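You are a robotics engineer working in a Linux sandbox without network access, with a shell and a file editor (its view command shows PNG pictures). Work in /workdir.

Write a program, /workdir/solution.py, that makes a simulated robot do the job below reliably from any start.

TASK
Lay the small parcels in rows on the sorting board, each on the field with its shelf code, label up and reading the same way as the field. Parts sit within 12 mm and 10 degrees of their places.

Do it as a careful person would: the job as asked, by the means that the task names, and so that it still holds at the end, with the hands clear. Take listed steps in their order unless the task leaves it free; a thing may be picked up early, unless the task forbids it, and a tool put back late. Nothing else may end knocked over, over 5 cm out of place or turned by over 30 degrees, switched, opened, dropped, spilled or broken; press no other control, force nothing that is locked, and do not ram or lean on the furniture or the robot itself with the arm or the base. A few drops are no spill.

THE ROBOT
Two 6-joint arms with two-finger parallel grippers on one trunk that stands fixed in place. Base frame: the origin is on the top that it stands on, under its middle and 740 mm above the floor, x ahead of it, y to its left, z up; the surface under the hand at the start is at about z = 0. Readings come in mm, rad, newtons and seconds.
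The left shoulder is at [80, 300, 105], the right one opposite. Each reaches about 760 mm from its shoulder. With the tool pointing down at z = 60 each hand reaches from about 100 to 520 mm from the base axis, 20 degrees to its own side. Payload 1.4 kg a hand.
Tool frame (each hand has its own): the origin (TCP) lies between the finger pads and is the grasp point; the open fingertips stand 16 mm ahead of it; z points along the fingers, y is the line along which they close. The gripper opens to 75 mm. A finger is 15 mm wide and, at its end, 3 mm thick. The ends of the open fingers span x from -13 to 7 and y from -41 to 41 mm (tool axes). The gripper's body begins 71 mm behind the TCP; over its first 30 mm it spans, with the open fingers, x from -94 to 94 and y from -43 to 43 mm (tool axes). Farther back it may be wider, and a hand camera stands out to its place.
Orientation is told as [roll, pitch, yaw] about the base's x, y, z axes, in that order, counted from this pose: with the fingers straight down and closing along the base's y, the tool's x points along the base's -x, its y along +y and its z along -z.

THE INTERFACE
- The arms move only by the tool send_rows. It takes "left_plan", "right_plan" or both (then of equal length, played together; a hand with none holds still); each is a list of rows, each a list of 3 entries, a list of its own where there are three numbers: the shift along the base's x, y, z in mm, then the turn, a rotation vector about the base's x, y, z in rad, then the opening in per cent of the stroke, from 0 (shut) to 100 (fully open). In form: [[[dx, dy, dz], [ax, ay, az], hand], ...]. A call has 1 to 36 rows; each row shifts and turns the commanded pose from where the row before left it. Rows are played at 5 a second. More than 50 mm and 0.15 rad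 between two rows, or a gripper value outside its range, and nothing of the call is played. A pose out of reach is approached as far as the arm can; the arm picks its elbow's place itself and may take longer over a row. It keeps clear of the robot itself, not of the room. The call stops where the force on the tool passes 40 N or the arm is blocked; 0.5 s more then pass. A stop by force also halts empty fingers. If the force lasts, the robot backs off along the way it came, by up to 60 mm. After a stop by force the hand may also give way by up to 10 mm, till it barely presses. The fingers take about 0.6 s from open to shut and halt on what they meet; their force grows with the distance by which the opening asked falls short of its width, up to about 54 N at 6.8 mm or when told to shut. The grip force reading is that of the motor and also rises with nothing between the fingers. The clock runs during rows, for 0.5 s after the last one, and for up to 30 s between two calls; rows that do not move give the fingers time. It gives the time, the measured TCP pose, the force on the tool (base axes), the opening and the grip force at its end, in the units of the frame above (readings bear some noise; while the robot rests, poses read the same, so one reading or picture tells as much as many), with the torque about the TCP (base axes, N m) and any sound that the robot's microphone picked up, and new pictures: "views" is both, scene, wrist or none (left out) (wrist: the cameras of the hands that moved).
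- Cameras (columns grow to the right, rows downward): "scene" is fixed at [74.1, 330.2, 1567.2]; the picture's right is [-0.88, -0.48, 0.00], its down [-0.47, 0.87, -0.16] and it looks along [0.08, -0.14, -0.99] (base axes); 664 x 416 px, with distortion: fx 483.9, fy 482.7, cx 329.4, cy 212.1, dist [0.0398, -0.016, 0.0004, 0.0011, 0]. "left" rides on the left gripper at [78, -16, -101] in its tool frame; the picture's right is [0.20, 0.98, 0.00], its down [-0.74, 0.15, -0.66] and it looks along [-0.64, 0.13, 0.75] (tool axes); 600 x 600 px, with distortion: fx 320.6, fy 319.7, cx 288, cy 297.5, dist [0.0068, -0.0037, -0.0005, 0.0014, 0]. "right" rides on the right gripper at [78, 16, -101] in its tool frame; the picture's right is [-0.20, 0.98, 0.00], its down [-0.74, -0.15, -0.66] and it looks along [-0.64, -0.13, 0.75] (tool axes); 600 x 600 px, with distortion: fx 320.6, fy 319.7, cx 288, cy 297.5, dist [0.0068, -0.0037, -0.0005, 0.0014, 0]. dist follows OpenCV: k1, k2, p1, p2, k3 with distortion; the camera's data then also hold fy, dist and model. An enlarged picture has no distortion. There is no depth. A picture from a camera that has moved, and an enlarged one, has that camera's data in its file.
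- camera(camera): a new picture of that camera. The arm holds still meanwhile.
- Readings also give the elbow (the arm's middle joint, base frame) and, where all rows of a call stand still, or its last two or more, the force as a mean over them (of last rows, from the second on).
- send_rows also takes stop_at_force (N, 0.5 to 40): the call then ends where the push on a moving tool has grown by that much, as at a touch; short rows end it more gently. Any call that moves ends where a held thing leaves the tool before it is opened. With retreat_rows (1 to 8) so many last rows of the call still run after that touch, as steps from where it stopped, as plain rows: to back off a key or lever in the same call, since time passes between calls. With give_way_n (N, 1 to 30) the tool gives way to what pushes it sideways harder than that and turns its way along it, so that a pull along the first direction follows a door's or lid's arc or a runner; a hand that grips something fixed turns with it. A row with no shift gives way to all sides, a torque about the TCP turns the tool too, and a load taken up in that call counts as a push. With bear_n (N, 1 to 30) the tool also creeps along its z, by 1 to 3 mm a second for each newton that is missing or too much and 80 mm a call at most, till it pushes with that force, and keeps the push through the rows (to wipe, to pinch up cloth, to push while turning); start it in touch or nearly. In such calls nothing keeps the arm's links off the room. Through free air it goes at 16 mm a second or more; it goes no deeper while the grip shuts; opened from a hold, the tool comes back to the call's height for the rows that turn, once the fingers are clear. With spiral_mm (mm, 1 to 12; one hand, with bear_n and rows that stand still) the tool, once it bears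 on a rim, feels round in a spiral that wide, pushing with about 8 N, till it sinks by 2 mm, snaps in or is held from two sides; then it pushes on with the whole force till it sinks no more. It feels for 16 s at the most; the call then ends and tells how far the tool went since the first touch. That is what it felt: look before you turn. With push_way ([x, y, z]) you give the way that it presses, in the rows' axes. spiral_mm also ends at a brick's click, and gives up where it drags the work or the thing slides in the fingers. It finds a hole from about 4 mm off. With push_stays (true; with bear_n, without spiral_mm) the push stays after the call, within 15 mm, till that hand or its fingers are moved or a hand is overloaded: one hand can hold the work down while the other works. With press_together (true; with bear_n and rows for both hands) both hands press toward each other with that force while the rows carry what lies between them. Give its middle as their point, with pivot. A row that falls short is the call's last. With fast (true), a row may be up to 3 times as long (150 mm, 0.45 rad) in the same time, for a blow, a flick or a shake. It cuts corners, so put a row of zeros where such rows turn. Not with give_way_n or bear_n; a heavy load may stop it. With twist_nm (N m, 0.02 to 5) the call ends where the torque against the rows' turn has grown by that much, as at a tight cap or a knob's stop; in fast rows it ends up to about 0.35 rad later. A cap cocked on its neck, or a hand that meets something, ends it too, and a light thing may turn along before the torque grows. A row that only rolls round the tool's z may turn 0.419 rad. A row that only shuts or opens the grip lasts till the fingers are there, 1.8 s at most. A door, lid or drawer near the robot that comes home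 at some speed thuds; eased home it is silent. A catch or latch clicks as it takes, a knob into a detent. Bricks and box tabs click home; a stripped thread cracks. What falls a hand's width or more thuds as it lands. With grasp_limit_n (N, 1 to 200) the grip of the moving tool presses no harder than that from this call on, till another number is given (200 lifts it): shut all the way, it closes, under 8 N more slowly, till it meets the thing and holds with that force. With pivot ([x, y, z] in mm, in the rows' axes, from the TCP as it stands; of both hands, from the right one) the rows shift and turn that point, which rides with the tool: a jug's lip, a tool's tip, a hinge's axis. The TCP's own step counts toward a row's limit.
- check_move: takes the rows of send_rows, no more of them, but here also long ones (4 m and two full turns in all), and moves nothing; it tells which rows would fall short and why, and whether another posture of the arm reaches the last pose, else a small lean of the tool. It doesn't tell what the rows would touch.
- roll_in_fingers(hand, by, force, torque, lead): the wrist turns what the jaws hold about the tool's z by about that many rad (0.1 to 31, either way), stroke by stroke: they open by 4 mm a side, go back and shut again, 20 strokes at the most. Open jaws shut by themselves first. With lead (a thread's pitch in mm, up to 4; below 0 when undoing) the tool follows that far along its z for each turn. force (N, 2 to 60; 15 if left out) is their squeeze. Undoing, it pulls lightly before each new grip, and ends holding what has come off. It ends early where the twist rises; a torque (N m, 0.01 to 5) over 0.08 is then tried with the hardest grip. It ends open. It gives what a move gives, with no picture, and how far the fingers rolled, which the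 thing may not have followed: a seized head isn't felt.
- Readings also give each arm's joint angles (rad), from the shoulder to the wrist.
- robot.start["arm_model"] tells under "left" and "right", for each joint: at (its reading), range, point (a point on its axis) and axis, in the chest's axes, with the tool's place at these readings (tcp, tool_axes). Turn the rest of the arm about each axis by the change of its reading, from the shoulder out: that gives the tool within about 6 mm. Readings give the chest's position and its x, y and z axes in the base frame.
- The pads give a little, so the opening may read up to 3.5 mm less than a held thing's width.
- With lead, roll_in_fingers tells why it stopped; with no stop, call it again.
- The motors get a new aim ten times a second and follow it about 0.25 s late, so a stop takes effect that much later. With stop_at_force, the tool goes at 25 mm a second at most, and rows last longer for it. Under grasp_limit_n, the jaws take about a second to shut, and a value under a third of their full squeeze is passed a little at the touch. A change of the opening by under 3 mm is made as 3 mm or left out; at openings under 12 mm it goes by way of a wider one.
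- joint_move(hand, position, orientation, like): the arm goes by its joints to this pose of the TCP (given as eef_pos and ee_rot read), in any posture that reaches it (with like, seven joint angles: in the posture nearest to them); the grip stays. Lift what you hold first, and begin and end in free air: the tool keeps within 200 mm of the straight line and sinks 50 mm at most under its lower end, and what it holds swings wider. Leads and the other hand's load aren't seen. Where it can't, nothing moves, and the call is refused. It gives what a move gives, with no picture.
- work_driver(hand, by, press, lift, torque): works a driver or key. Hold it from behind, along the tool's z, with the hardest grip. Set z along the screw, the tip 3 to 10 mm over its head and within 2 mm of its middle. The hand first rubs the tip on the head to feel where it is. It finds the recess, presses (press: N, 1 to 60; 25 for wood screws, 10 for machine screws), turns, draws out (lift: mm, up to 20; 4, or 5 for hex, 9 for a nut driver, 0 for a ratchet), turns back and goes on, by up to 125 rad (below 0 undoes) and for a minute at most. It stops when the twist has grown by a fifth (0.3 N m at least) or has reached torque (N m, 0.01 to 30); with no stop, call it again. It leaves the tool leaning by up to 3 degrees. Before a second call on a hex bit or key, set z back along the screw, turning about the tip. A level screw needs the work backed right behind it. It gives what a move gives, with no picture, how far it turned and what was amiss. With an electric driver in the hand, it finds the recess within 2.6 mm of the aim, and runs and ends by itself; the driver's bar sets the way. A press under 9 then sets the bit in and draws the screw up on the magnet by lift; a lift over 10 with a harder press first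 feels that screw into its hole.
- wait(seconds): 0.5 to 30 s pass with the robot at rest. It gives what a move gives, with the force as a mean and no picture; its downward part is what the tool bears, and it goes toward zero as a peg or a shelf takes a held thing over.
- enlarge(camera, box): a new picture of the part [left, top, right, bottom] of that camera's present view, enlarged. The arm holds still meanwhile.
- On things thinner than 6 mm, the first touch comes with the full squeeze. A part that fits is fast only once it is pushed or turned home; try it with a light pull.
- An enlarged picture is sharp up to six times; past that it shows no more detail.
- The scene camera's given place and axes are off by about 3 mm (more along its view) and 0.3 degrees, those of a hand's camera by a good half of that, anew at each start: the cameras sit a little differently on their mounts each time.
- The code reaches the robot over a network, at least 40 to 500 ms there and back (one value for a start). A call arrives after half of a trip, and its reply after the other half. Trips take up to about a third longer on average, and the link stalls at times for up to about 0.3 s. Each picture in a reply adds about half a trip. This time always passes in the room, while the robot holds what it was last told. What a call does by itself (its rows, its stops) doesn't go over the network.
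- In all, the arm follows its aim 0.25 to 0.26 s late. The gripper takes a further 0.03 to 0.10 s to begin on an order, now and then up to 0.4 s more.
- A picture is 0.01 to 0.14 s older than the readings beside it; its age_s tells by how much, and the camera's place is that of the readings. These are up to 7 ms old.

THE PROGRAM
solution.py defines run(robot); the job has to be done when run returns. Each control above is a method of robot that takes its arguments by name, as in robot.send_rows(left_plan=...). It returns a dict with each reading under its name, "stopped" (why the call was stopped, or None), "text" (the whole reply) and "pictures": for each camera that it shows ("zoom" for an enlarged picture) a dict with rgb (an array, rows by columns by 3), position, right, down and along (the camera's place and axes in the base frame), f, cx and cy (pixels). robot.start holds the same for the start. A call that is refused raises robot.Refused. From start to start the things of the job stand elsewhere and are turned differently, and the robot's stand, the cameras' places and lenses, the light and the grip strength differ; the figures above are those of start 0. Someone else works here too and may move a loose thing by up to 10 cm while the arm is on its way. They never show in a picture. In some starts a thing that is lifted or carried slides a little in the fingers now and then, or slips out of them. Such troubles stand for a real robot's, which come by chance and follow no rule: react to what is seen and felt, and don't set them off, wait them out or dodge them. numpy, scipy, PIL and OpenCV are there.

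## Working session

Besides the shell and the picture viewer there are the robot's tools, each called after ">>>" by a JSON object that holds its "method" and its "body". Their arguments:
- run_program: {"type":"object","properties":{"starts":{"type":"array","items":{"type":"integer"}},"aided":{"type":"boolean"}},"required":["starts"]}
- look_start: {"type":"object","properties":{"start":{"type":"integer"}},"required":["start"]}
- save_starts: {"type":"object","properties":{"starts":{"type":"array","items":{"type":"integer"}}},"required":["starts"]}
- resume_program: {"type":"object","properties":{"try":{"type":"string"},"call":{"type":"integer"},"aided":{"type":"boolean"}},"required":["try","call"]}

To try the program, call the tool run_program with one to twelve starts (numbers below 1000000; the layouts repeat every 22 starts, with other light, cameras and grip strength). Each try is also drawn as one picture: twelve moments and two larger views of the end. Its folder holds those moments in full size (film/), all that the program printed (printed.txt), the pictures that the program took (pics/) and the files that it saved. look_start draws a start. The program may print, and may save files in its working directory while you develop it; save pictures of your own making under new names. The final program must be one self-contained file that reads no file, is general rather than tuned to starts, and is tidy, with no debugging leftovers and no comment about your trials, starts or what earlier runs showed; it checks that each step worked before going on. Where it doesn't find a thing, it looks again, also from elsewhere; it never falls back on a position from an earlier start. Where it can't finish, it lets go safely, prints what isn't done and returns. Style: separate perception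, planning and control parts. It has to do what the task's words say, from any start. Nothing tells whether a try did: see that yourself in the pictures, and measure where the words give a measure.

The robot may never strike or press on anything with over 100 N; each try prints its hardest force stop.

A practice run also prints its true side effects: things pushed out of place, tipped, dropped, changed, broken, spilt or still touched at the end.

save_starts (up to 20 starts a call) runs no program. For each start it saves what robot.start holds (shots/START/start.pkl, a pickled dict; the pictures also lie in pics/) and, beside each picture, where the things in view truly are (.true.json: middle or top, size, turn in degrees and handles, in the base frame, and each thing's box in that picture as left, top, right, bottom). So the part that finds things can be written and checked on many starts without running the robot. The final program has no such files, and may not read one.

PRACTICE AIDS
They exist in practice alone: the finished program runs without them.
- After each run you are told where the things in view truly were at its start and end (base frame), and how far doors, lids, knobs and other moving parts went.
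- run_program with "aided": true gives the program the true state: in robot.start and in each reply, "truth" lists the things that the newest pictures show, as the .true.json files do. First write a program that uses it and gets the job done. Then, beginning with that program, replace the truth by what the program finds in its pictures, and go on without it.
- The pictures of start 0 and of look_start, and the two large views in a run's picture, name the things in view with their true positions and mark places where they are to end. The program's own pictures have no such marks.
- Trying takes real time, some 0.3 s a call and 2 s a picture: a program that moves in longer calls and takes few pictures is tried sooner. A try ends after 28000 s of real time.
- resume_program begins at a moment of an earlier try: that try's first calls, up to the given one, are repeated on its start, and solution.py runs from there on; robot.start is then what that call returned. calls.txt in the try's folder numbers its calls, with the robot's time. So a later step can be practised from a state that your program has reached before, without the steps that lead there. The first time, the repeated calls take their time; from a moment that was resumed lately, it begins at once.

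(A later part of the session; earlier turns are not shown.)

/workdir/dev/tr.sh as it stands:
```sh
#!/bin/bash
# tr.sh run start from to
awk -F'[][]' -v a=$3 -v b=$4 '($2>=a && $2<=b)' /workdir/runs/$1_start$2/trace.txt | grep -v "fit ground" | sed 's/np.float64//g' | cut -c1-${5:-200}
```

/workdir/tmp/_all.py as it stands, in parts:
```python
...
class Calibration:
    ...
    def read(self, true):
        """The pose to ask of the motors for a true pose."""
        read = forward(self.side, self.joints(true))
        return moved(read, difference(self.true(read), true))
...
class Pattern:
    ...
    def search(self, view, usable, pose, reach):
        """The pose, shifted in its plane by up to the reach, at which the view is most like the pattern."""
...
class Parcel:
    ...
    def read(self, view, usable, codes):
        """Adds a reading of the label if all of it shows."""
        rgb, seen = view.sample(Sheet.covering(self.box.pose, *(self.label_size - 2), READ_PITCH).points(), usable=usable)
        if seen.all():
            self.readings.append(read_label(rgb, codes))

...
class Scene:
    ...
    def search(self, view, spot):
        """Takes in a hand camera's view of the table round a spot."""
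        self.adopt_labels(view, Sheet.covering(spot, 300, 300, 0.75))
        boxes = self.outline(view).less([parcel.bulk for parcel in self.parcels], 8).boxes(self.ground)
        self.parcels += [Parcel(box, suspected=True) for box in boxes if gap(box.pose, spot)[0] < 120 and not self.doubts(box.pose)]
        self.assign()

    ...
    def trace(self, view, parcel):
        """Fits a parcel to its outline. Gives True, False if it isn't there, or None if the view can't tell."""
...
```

```bash
cd /workdir; dev/tr.sh 016 49 115 125 170 | cut -c1-150;  dev/tr.sh 016 49 133 138 170 | cut -c1-150; cat > dev/t_tips.py <<'EOF'
import glob,re
for f in sorted(glob.glob('/workdir/runs/01[1-9]_start*/trace.txt')+glob.glob('/workdir/runs/02*_start*/trace.txt')):
    L=open(f).read().split('\n'); out=[]
    for i,l in enumerate(L):
        if 'INSPECT' in l and 'sideways' in l:
            for j in range(i+1,min(i+30,len(L))):
                if 'examine' in L[j]:
                    if 'print share' in L[j+1]: out.append('face '+L[j].split('true ')[-1].split()[0]+' '+L[j+1].split()[-1][:5])
                    break
        if ' held ' in l and ' tip to' in l:
            for j in range(i+1,min(i+60,len(L))):
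                if 'SETBACK' in L[j]: out.append('tip:setback'); break
                if 'INSPECT' in L[j]:
                    p=[float(v) for v in re.search(r'\(([-\d.]+),([-\d.]+)',L[j]).groups()]
                    k=next(k for k in range(j,len(L)) if 'examine' in L[k]); m=re.search(r"'\(([-\d.]+),([-\d.]+)",L[k])
                    d=((float(m[1])-p[0])**2+(float(m[2])-p[1])**2)**.5 if m else -1
                    out.append(f"tip {L[k].split('true ')[-1].split()[0]} {'ok' if '[(' in L[k] else 'BLANK'} d{d:.0f}"); break
    print(f.split('/')[3].replace('_start','_'),' | '.join(out))
EOF
python3 dev/t_tips.py | cut -c1-200
```

```text
[115]    rows l 1 t=202.1 F [3.3, 3.3, 1.1] w 44.6 26.8  
[115]   held (1.0,0.0,-14.9 y-90.0 t0.1) [ 45.1 105.9  51.9] tip to (275.0,76.9,52.2 y-90.0 t60.2)
[116]    rows l 20 t=206.8 F [1.2, 0.8, -0.1] w 44.6 27.0  
[116]    -> (276.0,63.9,121.1 y-179.9 t60.2) err [ 1.2  1.6 -3.7] [ 0.7 -0.1  0.3]
[117]    NOT LOCATED
[118]    rows l 4 t=210.0 F [0.0, -0.4, 0.7] w 44.6 27.1  
[118]    -> (276.0,63.9,84.2 y-179.9 t60.2) err [-1.4 -1.1  1.2] [-0.   0.1  0.2]
[119]    rows l 8 t=212.6 F [-2.3, 2.3, 7.7] w 44.6 27.5  
[119]    -> (276.0,63.9,44.2 y-179.9 t60.2) err [ 1.6 -4.6 19.2] [-4.2 -1.7 -1.9]
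[120]    rows l 2 t=213.6 F [-5.6, -0.6, -1.8] w 44.6 27.7  
[120]    -> (279.2,54.6,82.7 y-178.1 t68.5) err [ -2.7   5.  -17.7] [3.8 1.7 1.4]
[121]    rows l 1 t=214.7 F [-1.8, -0.5, 2.1] w 54.8 0.1  
[122]    rows l 8 t=217.0 F [-2.2, -3.0, 1.6] w 54.5 0.0  
[122]    -> (276.3,108.5,69.3 y-178.9 t65.7) err [ 0.7 -1.4  0.7] [-0.8 -0.  -0.3]
[123]    rows l 5 t=218.7 F [0.2, -1.5, -0.9] w 54.8 0.1  
[123]    -> (277.1,107.1,141.8 y-179.1 t66.5) err [-0.5  2.8 -6.4] [1.3 1.5 0.4]
[123] INSPECT None (276.7,61.8,50.1 y-92.3 t0.0) top 
[124]    rows l 13 t=222.3 F [-3.0, 3.2, -1.2] w 74.6 0.0  
[124]    -> (276.7,61.8,115.0 y0.0 t0.0) err [ 0.5 -0.   2.2] [-0.  -0.5 -0.5]
[125]    located l (277.3,61.8,117.2 y44.2 t1.1) miss [ 0.1 -0.   0.1] [ 0.4 -0.5  0. ]
[125]      outline [  2.4 -33.2   1.1] [0.  0.  8.1] [ 54.7 109.8  46.2] support [0.82 0.88]
[125]   print share 0.0
[125]   examine None -> ('(279.1,28.6,51.2 y-84.2 t0.0)', [54.7, 109.8, 46.2], False) true 11-2 [277.0, 21.0, 32.0] y-85.0 t90
[125] MOVE None tip left tip from (279.1,28.6,51.2 y-84.2 t0.0) to (275.0,77.9,52.0 y-90.0 t65.9) grasp (0.0,0.0,-13.0 y0.0 t0.0) cost 4.9 real 386
[133]    rows l 4 t=240.4 F [-1.7, 0.5, 1.6] w 44.6 27.2  
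[133]    -> (274.6,64.8,85.1 y179.5 t65.0) err [-0.4  0.6  1.6] [-0.2 -0.2  0. ]
[134]    rows l 8 t=242.9 F [-1.0, 1.8, 7.7] w 44.6 26.8  
[134]    -> (274.6,64.8,45.1 y179.5 t65.0) err [ 5.6 -5.4 18.8] [-3.7 -3.6 -1.7]
[135]    rows l 2 t=244.0 F [-2.4, 2.2, 2.8] w 44.6 27.3  
[135]    -> (285.9,54.0,82.7 y-173.2 t72.3) err [ -5.4   4.8 -17.1] [3.2 3.3 1.5]
[136]    rows l 1 t=245.2 F [0.0, -0.3, 3.4] w 55.4 0.0  
[137]    rows l 8 t=247.4 F [-0.5, -1.6, 2.3] w 55.4 0.0  
[137]    -> (282.4,107.4,70.0 y-175.5 t69.9) err [ 0.2 -2.1  0.8] [-1.  -0.7 -0.6]
[138]    rows l 5 t=249.1 F [-0.2, -0.3, -1.9] w 55.8 0.0  
[138]    -> (282.6,105.3,142.6 y-175.1 t71.0) err [ -3.8   2.4 -10.5] [2.  2.7 0.8]
[138] INSPECT None (283.2,59.7,50.1 y-91.8 t0.0) top 
011_13 face 11-2 0.0 | tip 11-2 ok d11 | face 8-4 0.128 | tip 8-4 ok d13
011_14 face 11-2 0.177 | tip 11-2 BLANK d12 | face 8-4 0.0 | tip 8-4 BLANK d7
011_16 face 11-2 0.0 | tip:setback | face 11-2 0.0 | tip:setback | face 11-2 0.0 | tip 11-2 ok d3 | face 8-4 0.133 | tip 8-4 ok d8
011_17 face 11-2 0.0 | tip 11-2 ok d15 | face 8-4 0.148 | tip 8-4 ok d9
011_18 face 11-2 0.0 | tip 11-2 BLANK d10 | face 8-4 0.138 | tip 8-4 ok d4
011_19 face 11-2 0.102 | tip 11-2 ok d5 | face 8-4 0.158 | tip 8-4 BLANK d11
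011_3 
011_4 face 11-1 0.0 | face 11-2 0.149 | tip 11-2 ok d18 | face 8-4 0.157 | tip 8-4 ok d3
011_6 face 11-2 0.0 | tip 11-2 ok d13 | face 8-4 0.171 | tip 8-4 ok d9
011_7 face 11-2 0.0 | tip:setback | face 11-2 0.0 | tip 11-2 ok d5 | face 8-4 0.137 | tip 8-4 ok d11
011_8 
011_9 face 11-2 0.138 | tip 11-2 ok d10 | face 8-4 0.136 | tip 8-4 BLANK d15
012_25 face 11-2 0.118 | tip 11-2 ok d5 | face 8-4 0.130 | tip 8-4 BLANK d11
012_26 face 11-2 0.0 | tip 11-2 ok d11 | face 8-4 0.095 | tip 8-4 ok d15
012_30 face 11-2 0.112 | tip 11-2 ok d12 | face 8-4 0.141 | tip 8-4 BLANK d18
012_35 face 11-2 0.0 | tip 11-2 ok d9 | face 8-4 0.165 | tip 8-4 ok d12
012_39 face 11-2 0.0 | tip 11-2 ok d8 | face 8-4 0.170 | tip:setback
012_41 face 11-2 0.128 | tip 11-2 ok d13 | face 8-4 0.168 | tip 8-4 BLANK d17
012_61 face 11-2 0.0 | tip 11-2 ok d10 | face 8-4 0.130 | tip 8-4 ok d7
012_83 face 11-2 0.0 | tip 11-2 ok d10 | face 8-4 0.137 | tip 8-4 ok d14
014_105 face 11-2 0.0 | tip 11-2 ok d10 | face 8-4 0.109 | tip 8-4 ok d11
014_127 face 11-2 0.0 | tip 11-2 ok d7 | face 8-4 0.086 | tip 8-4 ok d8
014_149 face 11-2 0.0 | tip 11-2 ok d14 | face 8-4 0.138 | tip 8-4 ok d11 | face 8-3 0.022 | tip 8-3 ok d10
014_23 face 11-2 0.0 | tip 11-2 BLANK d13 | face 8-4 0.129 | tip 8-4 ok d12
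014_24 face 11-2 0.0 | tip 11-2 ok d12 | face 8-4 0.0 | tip 8-4 ok d14
014_27 face 11-2 0.142 | tip 11-2 ok d11 | face 8-4 0.152 | tip 8-4 ok d12
014_28 face 11-2 0.0 | tip 11-2 ok d9 | face 8-4 0.115 | tip 8-4 ok d10
014_39 face 11-2 0.0 | tip 11-2 ok d1 | face 8-4 0.171 | tip 8-4 ok d11
015_105 face 11-2 0.0 | tip 11-2 ok d8 | face 8-4 0.107 | tip:setback | face 8-4 0.107 | tip 8-4 ok d10
015_149 face 11-2 0.0 | tip 11-2 ok d14 | face 8-4 0.134 | tip 8-4 ok d13
015_171 face 11-2 0.0 | tip 11-2 ok d13 | face 8-4 0.134 | tip 8-4 ok d14
015_193 face 11-2 0.0 | tip 11-2 ok d3 | face 8-4 0.166 | tip 8-4 ok d5
015_215 face 11-2 0.0 | tip 11-2 ok d16 | face 8-4 0.174 | tip 8-4 ok d13
015_47 face 11-2 0.135 | tip 11-2 ok d14 | face 8-4 0.164 | tip 8-4 BLANK d13
016_44 face 11-2 0.144 | tip 11-2 ok d14 | face 8-4 0.159 | tip 8-4 BLANK d10
016_45 face 11-2 0.0 | tip 11-2 ok d10 | face 8-4 0.170 | tip:setback | face 8-4 0.171 | tip 8-4 ok d12
016_46 face 11-2 0.0 | tip 11-2 ok d14 | face 8-4 0.0 | tip 8-4 ok d7
016_48 face 11-2 0.0 | tip 11-2 ok d9 | face 8-4 0.151 | tip 8-4 ok d9
016_49 face 8-4 0.066 | tip 8-4 BLANK d-1 | face 11-1 0.0 | face 11-2 0.084 | tip 11-2 BLANK d33 | tip 11-2 BLANK d33 | tip 11-2 BLANK d28 | tip 11-2 BLANK d10 | tip 11-2 ok d11 | face 11-1 0.0 | face
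016_50 face 11-2 0.0 | tip 11-2 ok d7 | face 8-4 0.157 | tip 8-4 ok d12
016_51 face 11-2 0.0 | tip 11-2 ok d12 | face 8-4 0.001 | tip 8-4 ok d11
016_52 face 11-2 0.112 | tip 11-2 ok d12 | face 8-4 0.123 | tip 8-4 BLANK d17
016_53 face 11-2 0.170 | tip 11-2 ok d12 | face 8-4 0.137 | tip 8-4 BLANK d16
016_54 face 11-2 0.0 | tip 11-2 ok d6 | face 8-4 0.126 | tip 8-4 ok d7
016_55 face 11-2 0.001 | tip 11-2 ok d10 | face 8-4 0.135 | tip 8-4 BLANK d32
016_56 face 11-2 0.118 | tip 11-2 ok d7 | face 8-4 0.151 | tip 8-4 ok d6
```

```bash
cd /workdir; wc -l src/*.py; ls runs | tail -20; cat src/35_outlines.py
```

```text
   122 src/00_geometry.py
   165 src/05_robot.py
   277 src/10_views.py
   177 src/20_table.py
   136 src/25_reading.py
   134 src/30_labels.py
   130 src/35_outlines.py
   300 src/40_scene.py
   320 src/50_planning.py
   124 src/60_control.py
   323 src/70_job.py
  2208 total
014_start28
014_start39
015_start105
015_start149
015_start171
015_start193
015_start215
015_start47
016_start44
016_start45
016_start46
016_start48
016_start49
016_start50
016_start51
016_start52
016_start53
016_start54
016_start55
016_start56
# ======================================================================================
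# Perception: outlines of parcels that show no label
# ======================================================================================

EDGE_RADIUS = 4.0


@dataclass(eq=False)
class Outline:
    """A view's evidence for things: +1 where something covers the ground, -1 where it is bare."""
    view: View
    evidence: np.ndarray

    @classmethod
    def of(cls, view, usable, ground, scale=0.5):
        matrix = np.diag([scale, scale, 1.0]) @ view.matrix
        matrix[:2, 2] += (scale - 1) / 2
        rgb = cv2.resize(view.rgb, None, fx=scale, fy=scale, interpolation=cv2.INTER_AREA)
        usable = cv2.resize(usable, rgb.shape[1::-1], interpolation=cv2.INTER_NEAREST)
        small = View(rgb, view.pose, matrix, usable)
        pixels = np.stack(np.meshgrid(np.arange(rgb.shape[1]), np.arange(rgb.shape[0])), -1)
        points = small.on_plane(pixels, BOARD_TOP / 2)
        known = (MAP_SHEET.sample(ground.known.astype(np.float32), points) > 0.99) & (usable > 0)
        if known.sum() < 500:
            return cls(small, np.zeros(known.shape, np.float32))
        on_board = MAP_SHEET.sample(ground.height, points) > BOARD_TOP / 2
        expected, colour = MAP_SHEET.sample(ground.colour, points), log_colour(blur(rgb, 0.7))
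        source = np.dstack([hue(expected), np.ones(known.shape)])
        bare, inputs, outputs = known, source[known][::7], hue(colour)[known][::7]
        mixing = np.vstack([np.eye(2), np.median(outputs - inputs[:, :2], 0)])
        for width in (0.2, 0.1, 0.07, 0.07):
            trust = 1 / (1 + (np.linalg.norm(outputs - inputs @ mixing, axis=1) / width) ** 4)
            weighted = inputs * trust[:, None]
            anchor = 0.002 * trust.sum() * np.diag([1.0, 1.0, 0.0])
            mixing = np.linalg.solve(weighted.T @ inputs + anchor, weighted.T @ outputs + anchor[:, :2])
        tint = (source @ mixing).astype(np.float32)
        green = np.maximum(tint[..., 0] - np.percentile(tint[..., 0][known], 3), 0)
        off_green = cls._beyond(hue(colour)[..., 0], tint[..., 0]) / (0.07 + 0.35 * green)
        off_hue = np.hypot(off_green, cls._beyond(hue(colour)[..., 1], tint[..., 1]) / (0.1 + 0.15 * green))
        bare = known & (off_hue < 0.7)
        light = expected.mean(-1) + masked_blur(colour.mean(-1) - expected.mean(-1), bare, 25)
        off_light = cls._beyond(colour.mean(-1), light.astype(np.float32))
        strange = np.maximum(off_hue, np.where(off_light > 0, off_light / 0.22, -off_light / np.where(on_board, 0.3, 1.2)))
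        sure = np.where(on_board, 0.6, np.clip(green / 0.25, 0.2, 1.0))
        evidence = np.clip(2 * (strange - 1), -1, 1)
        return cls(small, (np.where(evidence < 0, evidence * sure, evidence) * known).astype(np.float32))

    @staticmethod
    def _beyond(value, expected):
        return value - np.clip(value, cv2.erode(expected, disc(1)), cv2.dilate(expected, disc(1)))

    def less(self, boxes, margin=2.0):
        return Outline(self.view, self.evidence * self.view.without(boxes, margin))

    def contour(self, box):
        """The outline in the picture of a box with rounded edges, or None if it isn't ahead."""
        corners = box.corners(-EDGE_RADIUS)
        depth = apply(inverse(self.view.pose), corners)[:, 2]
        if depth.min() < 25:
            return None
        angles = np.arange(8) * np.pi / 4
        ring = np.stack([np.cos(angles), np.sin(angles)], 1) * EDGE_RADIUS * self.view.matrix[0, 0]
        pixels = (self.view.project(corners)[:, None] + ring / depth[:, None, None]).reshape(-1, 2)
        return cv2.convexHull(pixels.astype(np.float32))[:, 0]

    def scorer(self, near):
        """A function that sums the evidence, in square mm at the distance of a point, within a box's outline."""
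        sums = np.cumsum(blur(self.evidence, 0.8), 1)
        steps = ((np.arange(24) + 0.5) / 24).astype(np.float32)[None, :, None]
        pitch = apply(inverse(self.view.pose), near)[2] / self.view.matrix[0, 0]

        def score(box):
            contour = self.contour(box)
            if contour is None:
                return 0.0
            sides = np.roll(contour, -1, 0) - contour
            where = contour[:, None] + steps * sides[:, None]
            along = cv2.remap(sums, where[..., 0] - 0.5, where[..., 1], cv2.INTER_LINEAR, borderMode=cv2.BORDER_REPLICATE)
            return float(along.mean(1) @ sides[:, 1] * pitch ** 2)

        return score

    def fit(self, guess, spread, ground):
        """The box resting near the guess that fits best, its size known to the spread."""
        score, floor = self.scorer(guess.pose[:3, 3]), ground.board.floor_at(guess.pose)

        def box_of(values):
            size = np.maximum(values[3:], 20.0)
            return Box(level(values[0], values[1], floor + size[2], values[2] / 60), size)

        def cost(values):
            return 20 * np.sum(((values[3:] - guess.size) / spread) ** 2) - score(box_of(values))

        best = np.r_[guess.pose[:2, 3], 60 * yaw_of(guess.pose), guess.size]
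        for step in (8.0, 3.0):
            simplex = best + np.vstack([np.zeros(6), step * np.eye(6)])
            best = minimize(cost, best, method="Nelder-Mead",
                            options=dict(initial_simplex=simplex, xatol=0.2, fatol=1.0, maxfev=500)).x
        return box_of(best)

    def support(self, box):
        """The mean evidence within a box's outline, and the share of it for which there is any."""
        whole, known, evidence = (Outline(self.view, image.astype(np.float32)).scorer(box.pose[:3, 3])(box)
                                  for image in (np.ones_like(self.evidence), self.evidence != 0, self.evidence))
        return evidence / max(whole, 1.0), known / max(whole, 1.0)

    def boxes(self, ground):
        """Boxes for the parcel-sized things that the evidence shows on the table, the clearest first."""
        boxes, rest = [], self
        pitch = self.view.eye[2] / self.view.matrix[0, 0]
        for _ in range(14):
            heat = blur(rest.evidence, 16 / pitch)
            if heat.max() < 0.2:
                break
            peak = np.unravel_index(heat.argmax(), heat.shape)[::-1]
            middle = self.view.on_plane(peak, 35.0)
            guesses = [Box(level(*middle[:2], 50, yaw) @ shift(y=along), np.array([42.0, 98.0, 50.0]))
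                       for yaw in np.arange(12) * np.pi / 12 for along in (-24, -12, 0, 12, 24)]
            box = rest.fit(max(guesses, key=rest.scorer(middle)), (12, 20, 4), ground)
            if box.size[0] > box.size[1]:
                box = Box(box.pose @ turn("z", np.pi / 2), box.size[[1, 0, 2]])
            if rest.support(box)[0] > 0.25 and 26 < box.size[0] < 70 and 40 < box.size[1] < 135 and box.pose[0, 3] > 0:
                boxes.append(box)
                rest = rest.less([box], 4.0)
            blank = np.ones(heat.shape, np.uint8)
            cv2.circle(blank, tuple(map(int, peak)), int(25 / pitch), 0, -1)
            rest = Outline(rest.view, rest.evidence * blank)
        return boxes
```

```bash
cd /workdir; cat src/40_scene.py
```

```text
# ======================================================================================
# Perception: the scene
# ======================================================================================

USUAL_HEIGHT, TALLEST = 42.0, 56.0
# How far a label may be from where it is expected: across, along, up, and about these three axes.
FROM_AFAR = (8, 8, 0.05, 0.001, 0.001, 0.1)
FROM_NEAR = (8, 8, 10, 0.1, 0.1, 0.1)
IN_HAND = (2.5, 10, 8, 0.2, 0.06, 0.05)
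LABEL_SCALES = (4, 2.5, 1.5)
PRINT_SHARE, LEAST_READING = 0.075, 20.0


def rim_points(size):
    """Points round a box at half its height and at its foot, in its frame."""
    across, along = np.linspace(-0.5, 0.5, 3), np.linspace(-0.5, 0.5, 6)
    return np.array(list(itertools.product(across, along, (-0.5, -0.95)))) * size


def spacing(box, other):
    """How far apart two boxes are when seen from above."""
    a, b = (Box(level(*box.pose[:2, 3], 50, yaw_of(box.pose)), np.r_[box.size[:2], 100]) for box in (box, other))
    return min(p.distance(apply(q.pose, rim_points(q.size) * (1, 1, 0.5))).min() for p, q in ((a, b), (b, a)))


@dataclass(eq=False)
class Parcel:
    """A parcel. The frame of its box is that of the label, if one shows on top."""
    box: Box
    label: Pattern = None
    readings: list = field(default_factory=list)
    eye: np.ndarray = None      # Where the label was seen from, for as long as its height is a guess.
    sized: bool = False         # The label's size and the parcel's height have been measured.
    perched: bool = False       # It may lie on something or lean on it.
    printed: bool = False       # There is print on top, though no label was made out.
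    faced: bool = False         # It is known that a label which doesn't show on top isn't toward -x either.
    suspected: bool = False     # Only an outline seen from afar speaks for it.
    checked: bool = False       # The label's extent has been measured from straight above.
    code: str = None
    failures: int = 0

    @property
    def bulk(self):
        """The room that it may take up."""
        ceiling = 2 * TALLEST if self.perched else TALLEST if self.eye is not None else 0.0
        extra = max(ceiling - self.box.size[2], 0.0)
        return Box(self.box.pose @ shift(z=extra), self.box.size + (0, 0, extra))

    @property
    def label_size(self):
        return np.array(self.label.shade.shape[::-1]) * self.label.pitch - 4

    def slid(self, pose, rise):
        """The pose, moved up along the line on which the label was seen."""
        sight = self.eye - pose[:3, 3]
        return shift(*sight * rise / sight[2]) @ pose

    def read(self, view, usable, codes):
        """Adds a reading of the label if all of it shows."""
        rgb, seen = view.sample(Sheet.covering(self.box.pose, *(self.label_size - 2), READ_PITCH).points(), usable=usable)
        if seen.all():
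            self.readings.append(read_label(rgb, codes))

    def find_label(self, view, usable, spread):
        """The best fit of the label near where it is expected."""
        starts = [self.box.pose]
        if self.perched and self.eye is not None and spread is FROM_NEAR:
            tilts = [np.eye(4)] + [turn(axis, angle) for axis in "xy" for angle in (-0.45, 0.45)]
            starts += [self.slid(self.box.pose, rise) @ tilt for rise in (18, 42) for tilt in tilts]
        elif spread is IN_HAND:
            starts += [shift(z=-slide) @ self.box.pose for slide in (10, 20)]
        fit = self.label.fit(view, usable, self.box.pose, spread, LABEL_SCALES)
        for start in starts:
            if fit.agreement < 0.8:
                other = self.label.fit(view, usable, self.label.search(view, usable, start, 30), spread, LABEL_SCALES)
                fit = max(fit, other, key=lambda option: option.agreement ** 2 * option.area)
        return fit

    def check_label(self, view):
        """Measures the label anew in a view from above, since shade or a slanting view may have cut it short."""
        for pose, size in find_labels(view, Sheet.covering(self.box.pose, 110, 190, 0.75)):
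            across, along, _ = apply(inverse(self.box.pose), pose[:3, 3])
            if abs(across) < 5 and abs(along) < 20:
                self.box.pose, self.box.size[1] = self.box.pose @ shift(across, along), size[1] / LABEL_SHARE
                self.label, self.checked = label_pattern(view, self.box.pose, size), True

    def triangulate(self, pose, eye):
        """Corrects the label's scale, and the pose found with it, by the two lines of sight."""
        apart = (self.box.pose[:3, 3] - self.eye) - (pose[:3, 3] - eye)
        scale = float(np.clip((eye - self.eye) @ apart / (apart @ apart), 0.8, 1.25))
        self.label = replace(self.label, pitch=self.label.pitch * scale)
        self.box.size[:2] *= scale
        return shift(*(scale - 1) * (pose[:3, 3] - eye)) @ pose


class Scene:
    """What is known of the board and the parcels, in the frame in which the scene camera sees them."""

    def __init__(self, board):
        self.board, self.ground, self.overview = board, None, None
        self.parcels, self.lost, self.refuted = [], [], []
        self.fixtures = TRUNK + FOOTINGS + [board.rail]

    @property
    def missing(self):
        """How many more fields there are than parcels, suspected ones included."""
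        return len(self.board.fields) - len(self.parcels)

    def doubts(self, pose):
        """How often a close look has shown nothing at this place."""
        return sum(gap(pose, other)[0] < 12 for other in self.refuted)

    def drop_suspects(self):
        """Keeps only the parcels that are certain, and gives how many are then missing."""
        self.parcels = [parcel for parcel in self.parcels if not parcel.suspected]
        return self.missing

    def others(self, parcel):
        return [other.box for other in self.parcels if other is not parcel]

    def lose(self, parcel):
        """Takes a parcel off the table's list, but remembers its label."""
        self.parcels.remove(parcel)
        if parcel.sized and parcel.label is not None:
            self.lost.append(parcel)

    def regain(self, parcel):
        self.lost = [other for other in self.lost if other is not parcel]
        self.parcels.append(parcel)

    def touches(self, parcel):
        return min(spacing(parcel.box, other) for other in self.others(parcel) + [self.board.rail]) < 2

    def visible(self, view, parcel):
        """The view's usable mask, less what may stand before a parcel."""
        distance = np.linalg.norm(parcel.box.pose[:2, 3] - view.eye[:2])
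        top = parcel.box.corners()[:, 2].max()
        return view.without([box for box in self.others(parcel) + self.fixtures if box.pose[2, 3] > top - 3
                             and np.linalg.norm(box.pose[:2, 3] - view.eye[:2]) < distance and spacing(box, parcel.box) > 0], 0)

    def follow(self, view, parcel, near):
        """Finds a labelled parcel again. Gives True, False if it has gone, or None if the view can't tell."""
        fit = parcel.find_label(view, self.visible(view, parcel), FROM_NEAR if near else FROM_AFAR)
        share = fit.area / parcel.label.area
        if share < 0.5 or fit.agreement < 0.68:
            return False if share > 0.8 and (fit.agreement < 0.5 or not near) else None
        pose = fit.pose
        if near and parcel.eye is not None and (parcel.sized or np.linalg.norm(view.eye - parcel.eye) > 60):
            pose = pose if parcel.sized else parcel.triangulate(pose, view.eye)
            parcel.eye = None
        flat = tilt_of(pose) < 0.07
        parcel.box.pose = level(*pose[:3, 3], yaw_of(pose)) if flat else pose
        if near and parcel.eye is None:
            if not parcel.sized or (flat and not self.touches(parcel)):
                parcel.box.size[2] = np.clip(pose[2, 3] - self.board.floor_at(pose), 20, TALLEST + 4)
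            parcel.sized, parcel.perched = True, False
        return True

    def recognise(self, view, pose, size, scores):
        """The lost parcel whose label this is, put where it shows, or None."""
        for parcel in self.lost:
            alike = np.abs(size / parcel.label_size - 1).min() < 0.06
            if alike and scores.get(parcel.code, 0) > max(scores.values()) - 3:
                parcel.eye = view.eye.copy()
                parcel.box.pose = parcel.slid(pose, self.board.floor_at(pose) + parcel.box.size[2] - pose[2, 3])
                return parcel
        return None

    def is_known(self, view, pose):
        """Whether the line of sight to a label meets the top of a parcel whose label is known."""
        pixel = view.project(pose[:3, 3])
        return any(np.all(np.abs(apply(inverse(box.pose), view.on_plane(pixel, box.pose[2, 3]))[:2]) < box.size[:2] / 2)
                   for box in (parcel.box for parcel in self.parcels if parcel.label is not None))

    def adopt_labels(self, view, sheet, hints=()):
        """Makes parcels of the new labels that show on the sheet; they replace parcels without one at their place."""
        for pose, size in find_labels(view, sheet, hints):
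            sight = view.eye - pose[:3, 3]
            if np.hypot(*sight[:2]) > 1.2 * sight[2] or self.is_known(view, pose) or self.doubts(pose) > 1:
                continue
            pose, scores = label_scores(view, pose, size, list(self.board.fields))
            if max(scores.values()) < LEAST_READING:
                continue
            under = [parcel for parcel in self.parcels if parcel.label is None and parcel.box.distance(pose[:3, 3]) < 12]
            if (found := self.recognise(view, pose, size, scores)) is None:
                box = Box(pose, np.r_[size / LABEL_SHARE, pose[2, 3] - self.board.floor_at(pose)])
                sized = any(parcel.sized and abs(parcel.box.pose[2, 3] - pose[2, 3]) < 1 for parcel in under)
                found = Parcel(box, label_pattern(view, pose, size), [scores], None if sized else view.eye.copy(), sized,
                               checked=view is self.overview)
            self.parcels = [parcel for parcel in self.parcels if parcel not in under]
            self.regain(found)

    def outline(self, view):
        return Outline.of(view, view.without(self.fixtures, 4), self.ground)

    def survey(self, view):
        """Takes in a view of the whole table from above."""
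        self.overview, blanks = view, [parcel for parcel in self.parcels if parcel.label is None]
        self.parcels = [parcel for parcel in self.parcels if parcel.label is not None]
        gone = [parcel for parcel in self.parcels if self.follow(view, parcel, False) is False]
        for parcel in gone:
            self.lose(parcel)
        stayed = list(self.parcels)
        for parcel in stayed:
            if parcel.eye is None and not parcel.checked and tilt_of(parcel.box.pose) < 0.01:
                parcel.check_label(view)
        self.adopt_labels(view, replace(SURVEY_SHEET, pose=shift(z=USUAL_HEIGHT) @ SURVEY_SHEET.pose))
        new = [parcel for parcel in self.parcels if parcel not in stayed]
        for parcel in gone:
            covers = [other for other in self.parcels if other.sized and spacing(parcel.box, other.box) < 0]
            if covers and parcel not in new and self.missing > 0:
                self.regain(parcel)
        if self.ground is None:
            self.ground = Ground(view, self.board, self.others(None) + TRUNK + FOOTINGS)
        if self.missing > 0:
            for box in self.outline(view).less([parcel.bulk for parcel in self.parcels], 5).boxes(self.ground):
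                before = [parcel.failures for parcel in blanks if gap(parcel.box.pose, box.pose)[0] < 30]
                if self.doubts(box.pose) < 2:
                    self.parcels.append(Parcel(box, suspected=True, failures=max(before + [self.doubts(box.pose)])))
        for parcel in new:
            parcel.perched = self.touches(parcel)
        self.assign()

    def search(self, view, spot):
        """Takes in a hand camera's view of the table round a spot."""
        self.adopt_labels(view, Sheet.covering(spot, 300, 300, 0.75))
        boxes = self.outline(view).less([parcel.bulk for parcel in self.parcels], 8).boxes(self.ground)
        self.parcels += [Parcel(box, suspected=True) for box in boxes if gap(box.pose, spot)[0] < 120 and not self.doubts(box.pose)]
        self.assign()

    def examine(self, view, parcel):
        """Looks closely for a parcel. Gives the parcel that is there now, if any."""
        if parcel.label is not None:
            seen = self.follow(view, parcel, True)
            if seen and len(parcel.readings) < 3:
                parcel.read(view, self.visible(view, parcel), list(self.board.fields))
        elif found := self.uncover(view, parcel):
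            return found
        else:
            seen = self.trace(view, parcel)
            if seen and parcel.printed and (found := self.uncover(view, parcel, [(parcel.box.pose, LABEL_SHARE * parcel.box.size[:2])])):
                return found
        if seen is False:
            self.refuted.append(parcel.box.pose)
            self.lose(parcel)
        return parcel if seen else None

    def uncover(self, view, parcel, hints=()):
        """The parcel that takes this one's place because a label shows on its top, or None."""
        known = list(self.parcels)
        self.adopt_labels(view, Sheet.covering(parcel.box.pose, 200, 220, 0.75), hints)
        new = [other for other in self.parcels if other not in known and parcel not in self.parcels]
        return min(new, key=lambda other: gap(other.box.pose, parcel.box.pose)[0], default=None)

    def trace(self, view, parcel):
        """Fits a parcel to its outline. Gives True, False if it isn't there, or None if the view can't tell."""
        outline = self.outline(view).less(self.others(parcel), 3)
        box = outline.fit(parcel.box, (2, 3, 1.5), self.ground)
        support, shown = outline.support(box)
        if shown < 0.3 or support < 0.35 * shown:
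            return False if shown > 0.5 and support < 0.15 * shown else None
        share = print_share(view, self.visible(view, parcel), box.pose, 0.55 * box.size[:2])
        parcel.box, parcel.suspected, parcel.printed = box, False, share is not None and share > PRINT_SHARE
        return True

    def find_face(self, view, parcel):
        """Tells from the long side of a parcel that shows which way its label faces, and turns its frame that way."""
        box = parcel.box
        if apply(inverse(box.pose), view.eye)[0] < 0:
            box.pose = box.pose @ turn("z", np.pi)
        face = box.pose @ shift(x=box.size[0] / 2, z=-box.size[2] / 2) @ turn("y", np.pi / 2)
        before = [other for other in self.others(parcel) + self.fixtures if apply(inverse(face), other.corners())[:, 2].max() > 10]
        share = print_share(view, view.without(before, 0), face, (0.6 * box.size[2], 0.7 * box.size[1]))
        parcel.faced = True
        if share is not None and share < PRINT_SHARE:
            box.pose = box.pose @ turn("z", np.pi)

    def assign(self):
        """Gives each label the code that makes all of them read best together. Once all are found, suspects go."""
        codes = list(self.board.fields)
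        labelled = [parcel for parcel in self.parcels if parcel.label is not None]
        scores = [[sum(reading[code] for reading in parcel.readings) for code in codes] for parcel in labelled]
        for parcel in labelled:
            parcel.code = None
        if labelled:
            for row, column in zip(*linear_sum_assignment(scores, maximize=True)):
                labelled[row].code = codes[column]
        if sum(not parcel.suspected for parcel in self.parcels) >= len(codes):
            self.drop_suspects()

    def place_of(self, parcel):
        return self.board.fields[parcel.code] @ shift(z=parcel.box.size[2])

    def is_placed(self, parcel, distance=7.0, angle=0.1):
        if parcel.code is None or parcel.eye is not None:
            return False
        step = difference(parcel.box.pose, self.place_of(parcel))
        return np.linalg.norm(step[:2]) < distance and np.linalg.norm(step[3:]) < angle and abs(step[2]) < 9
```

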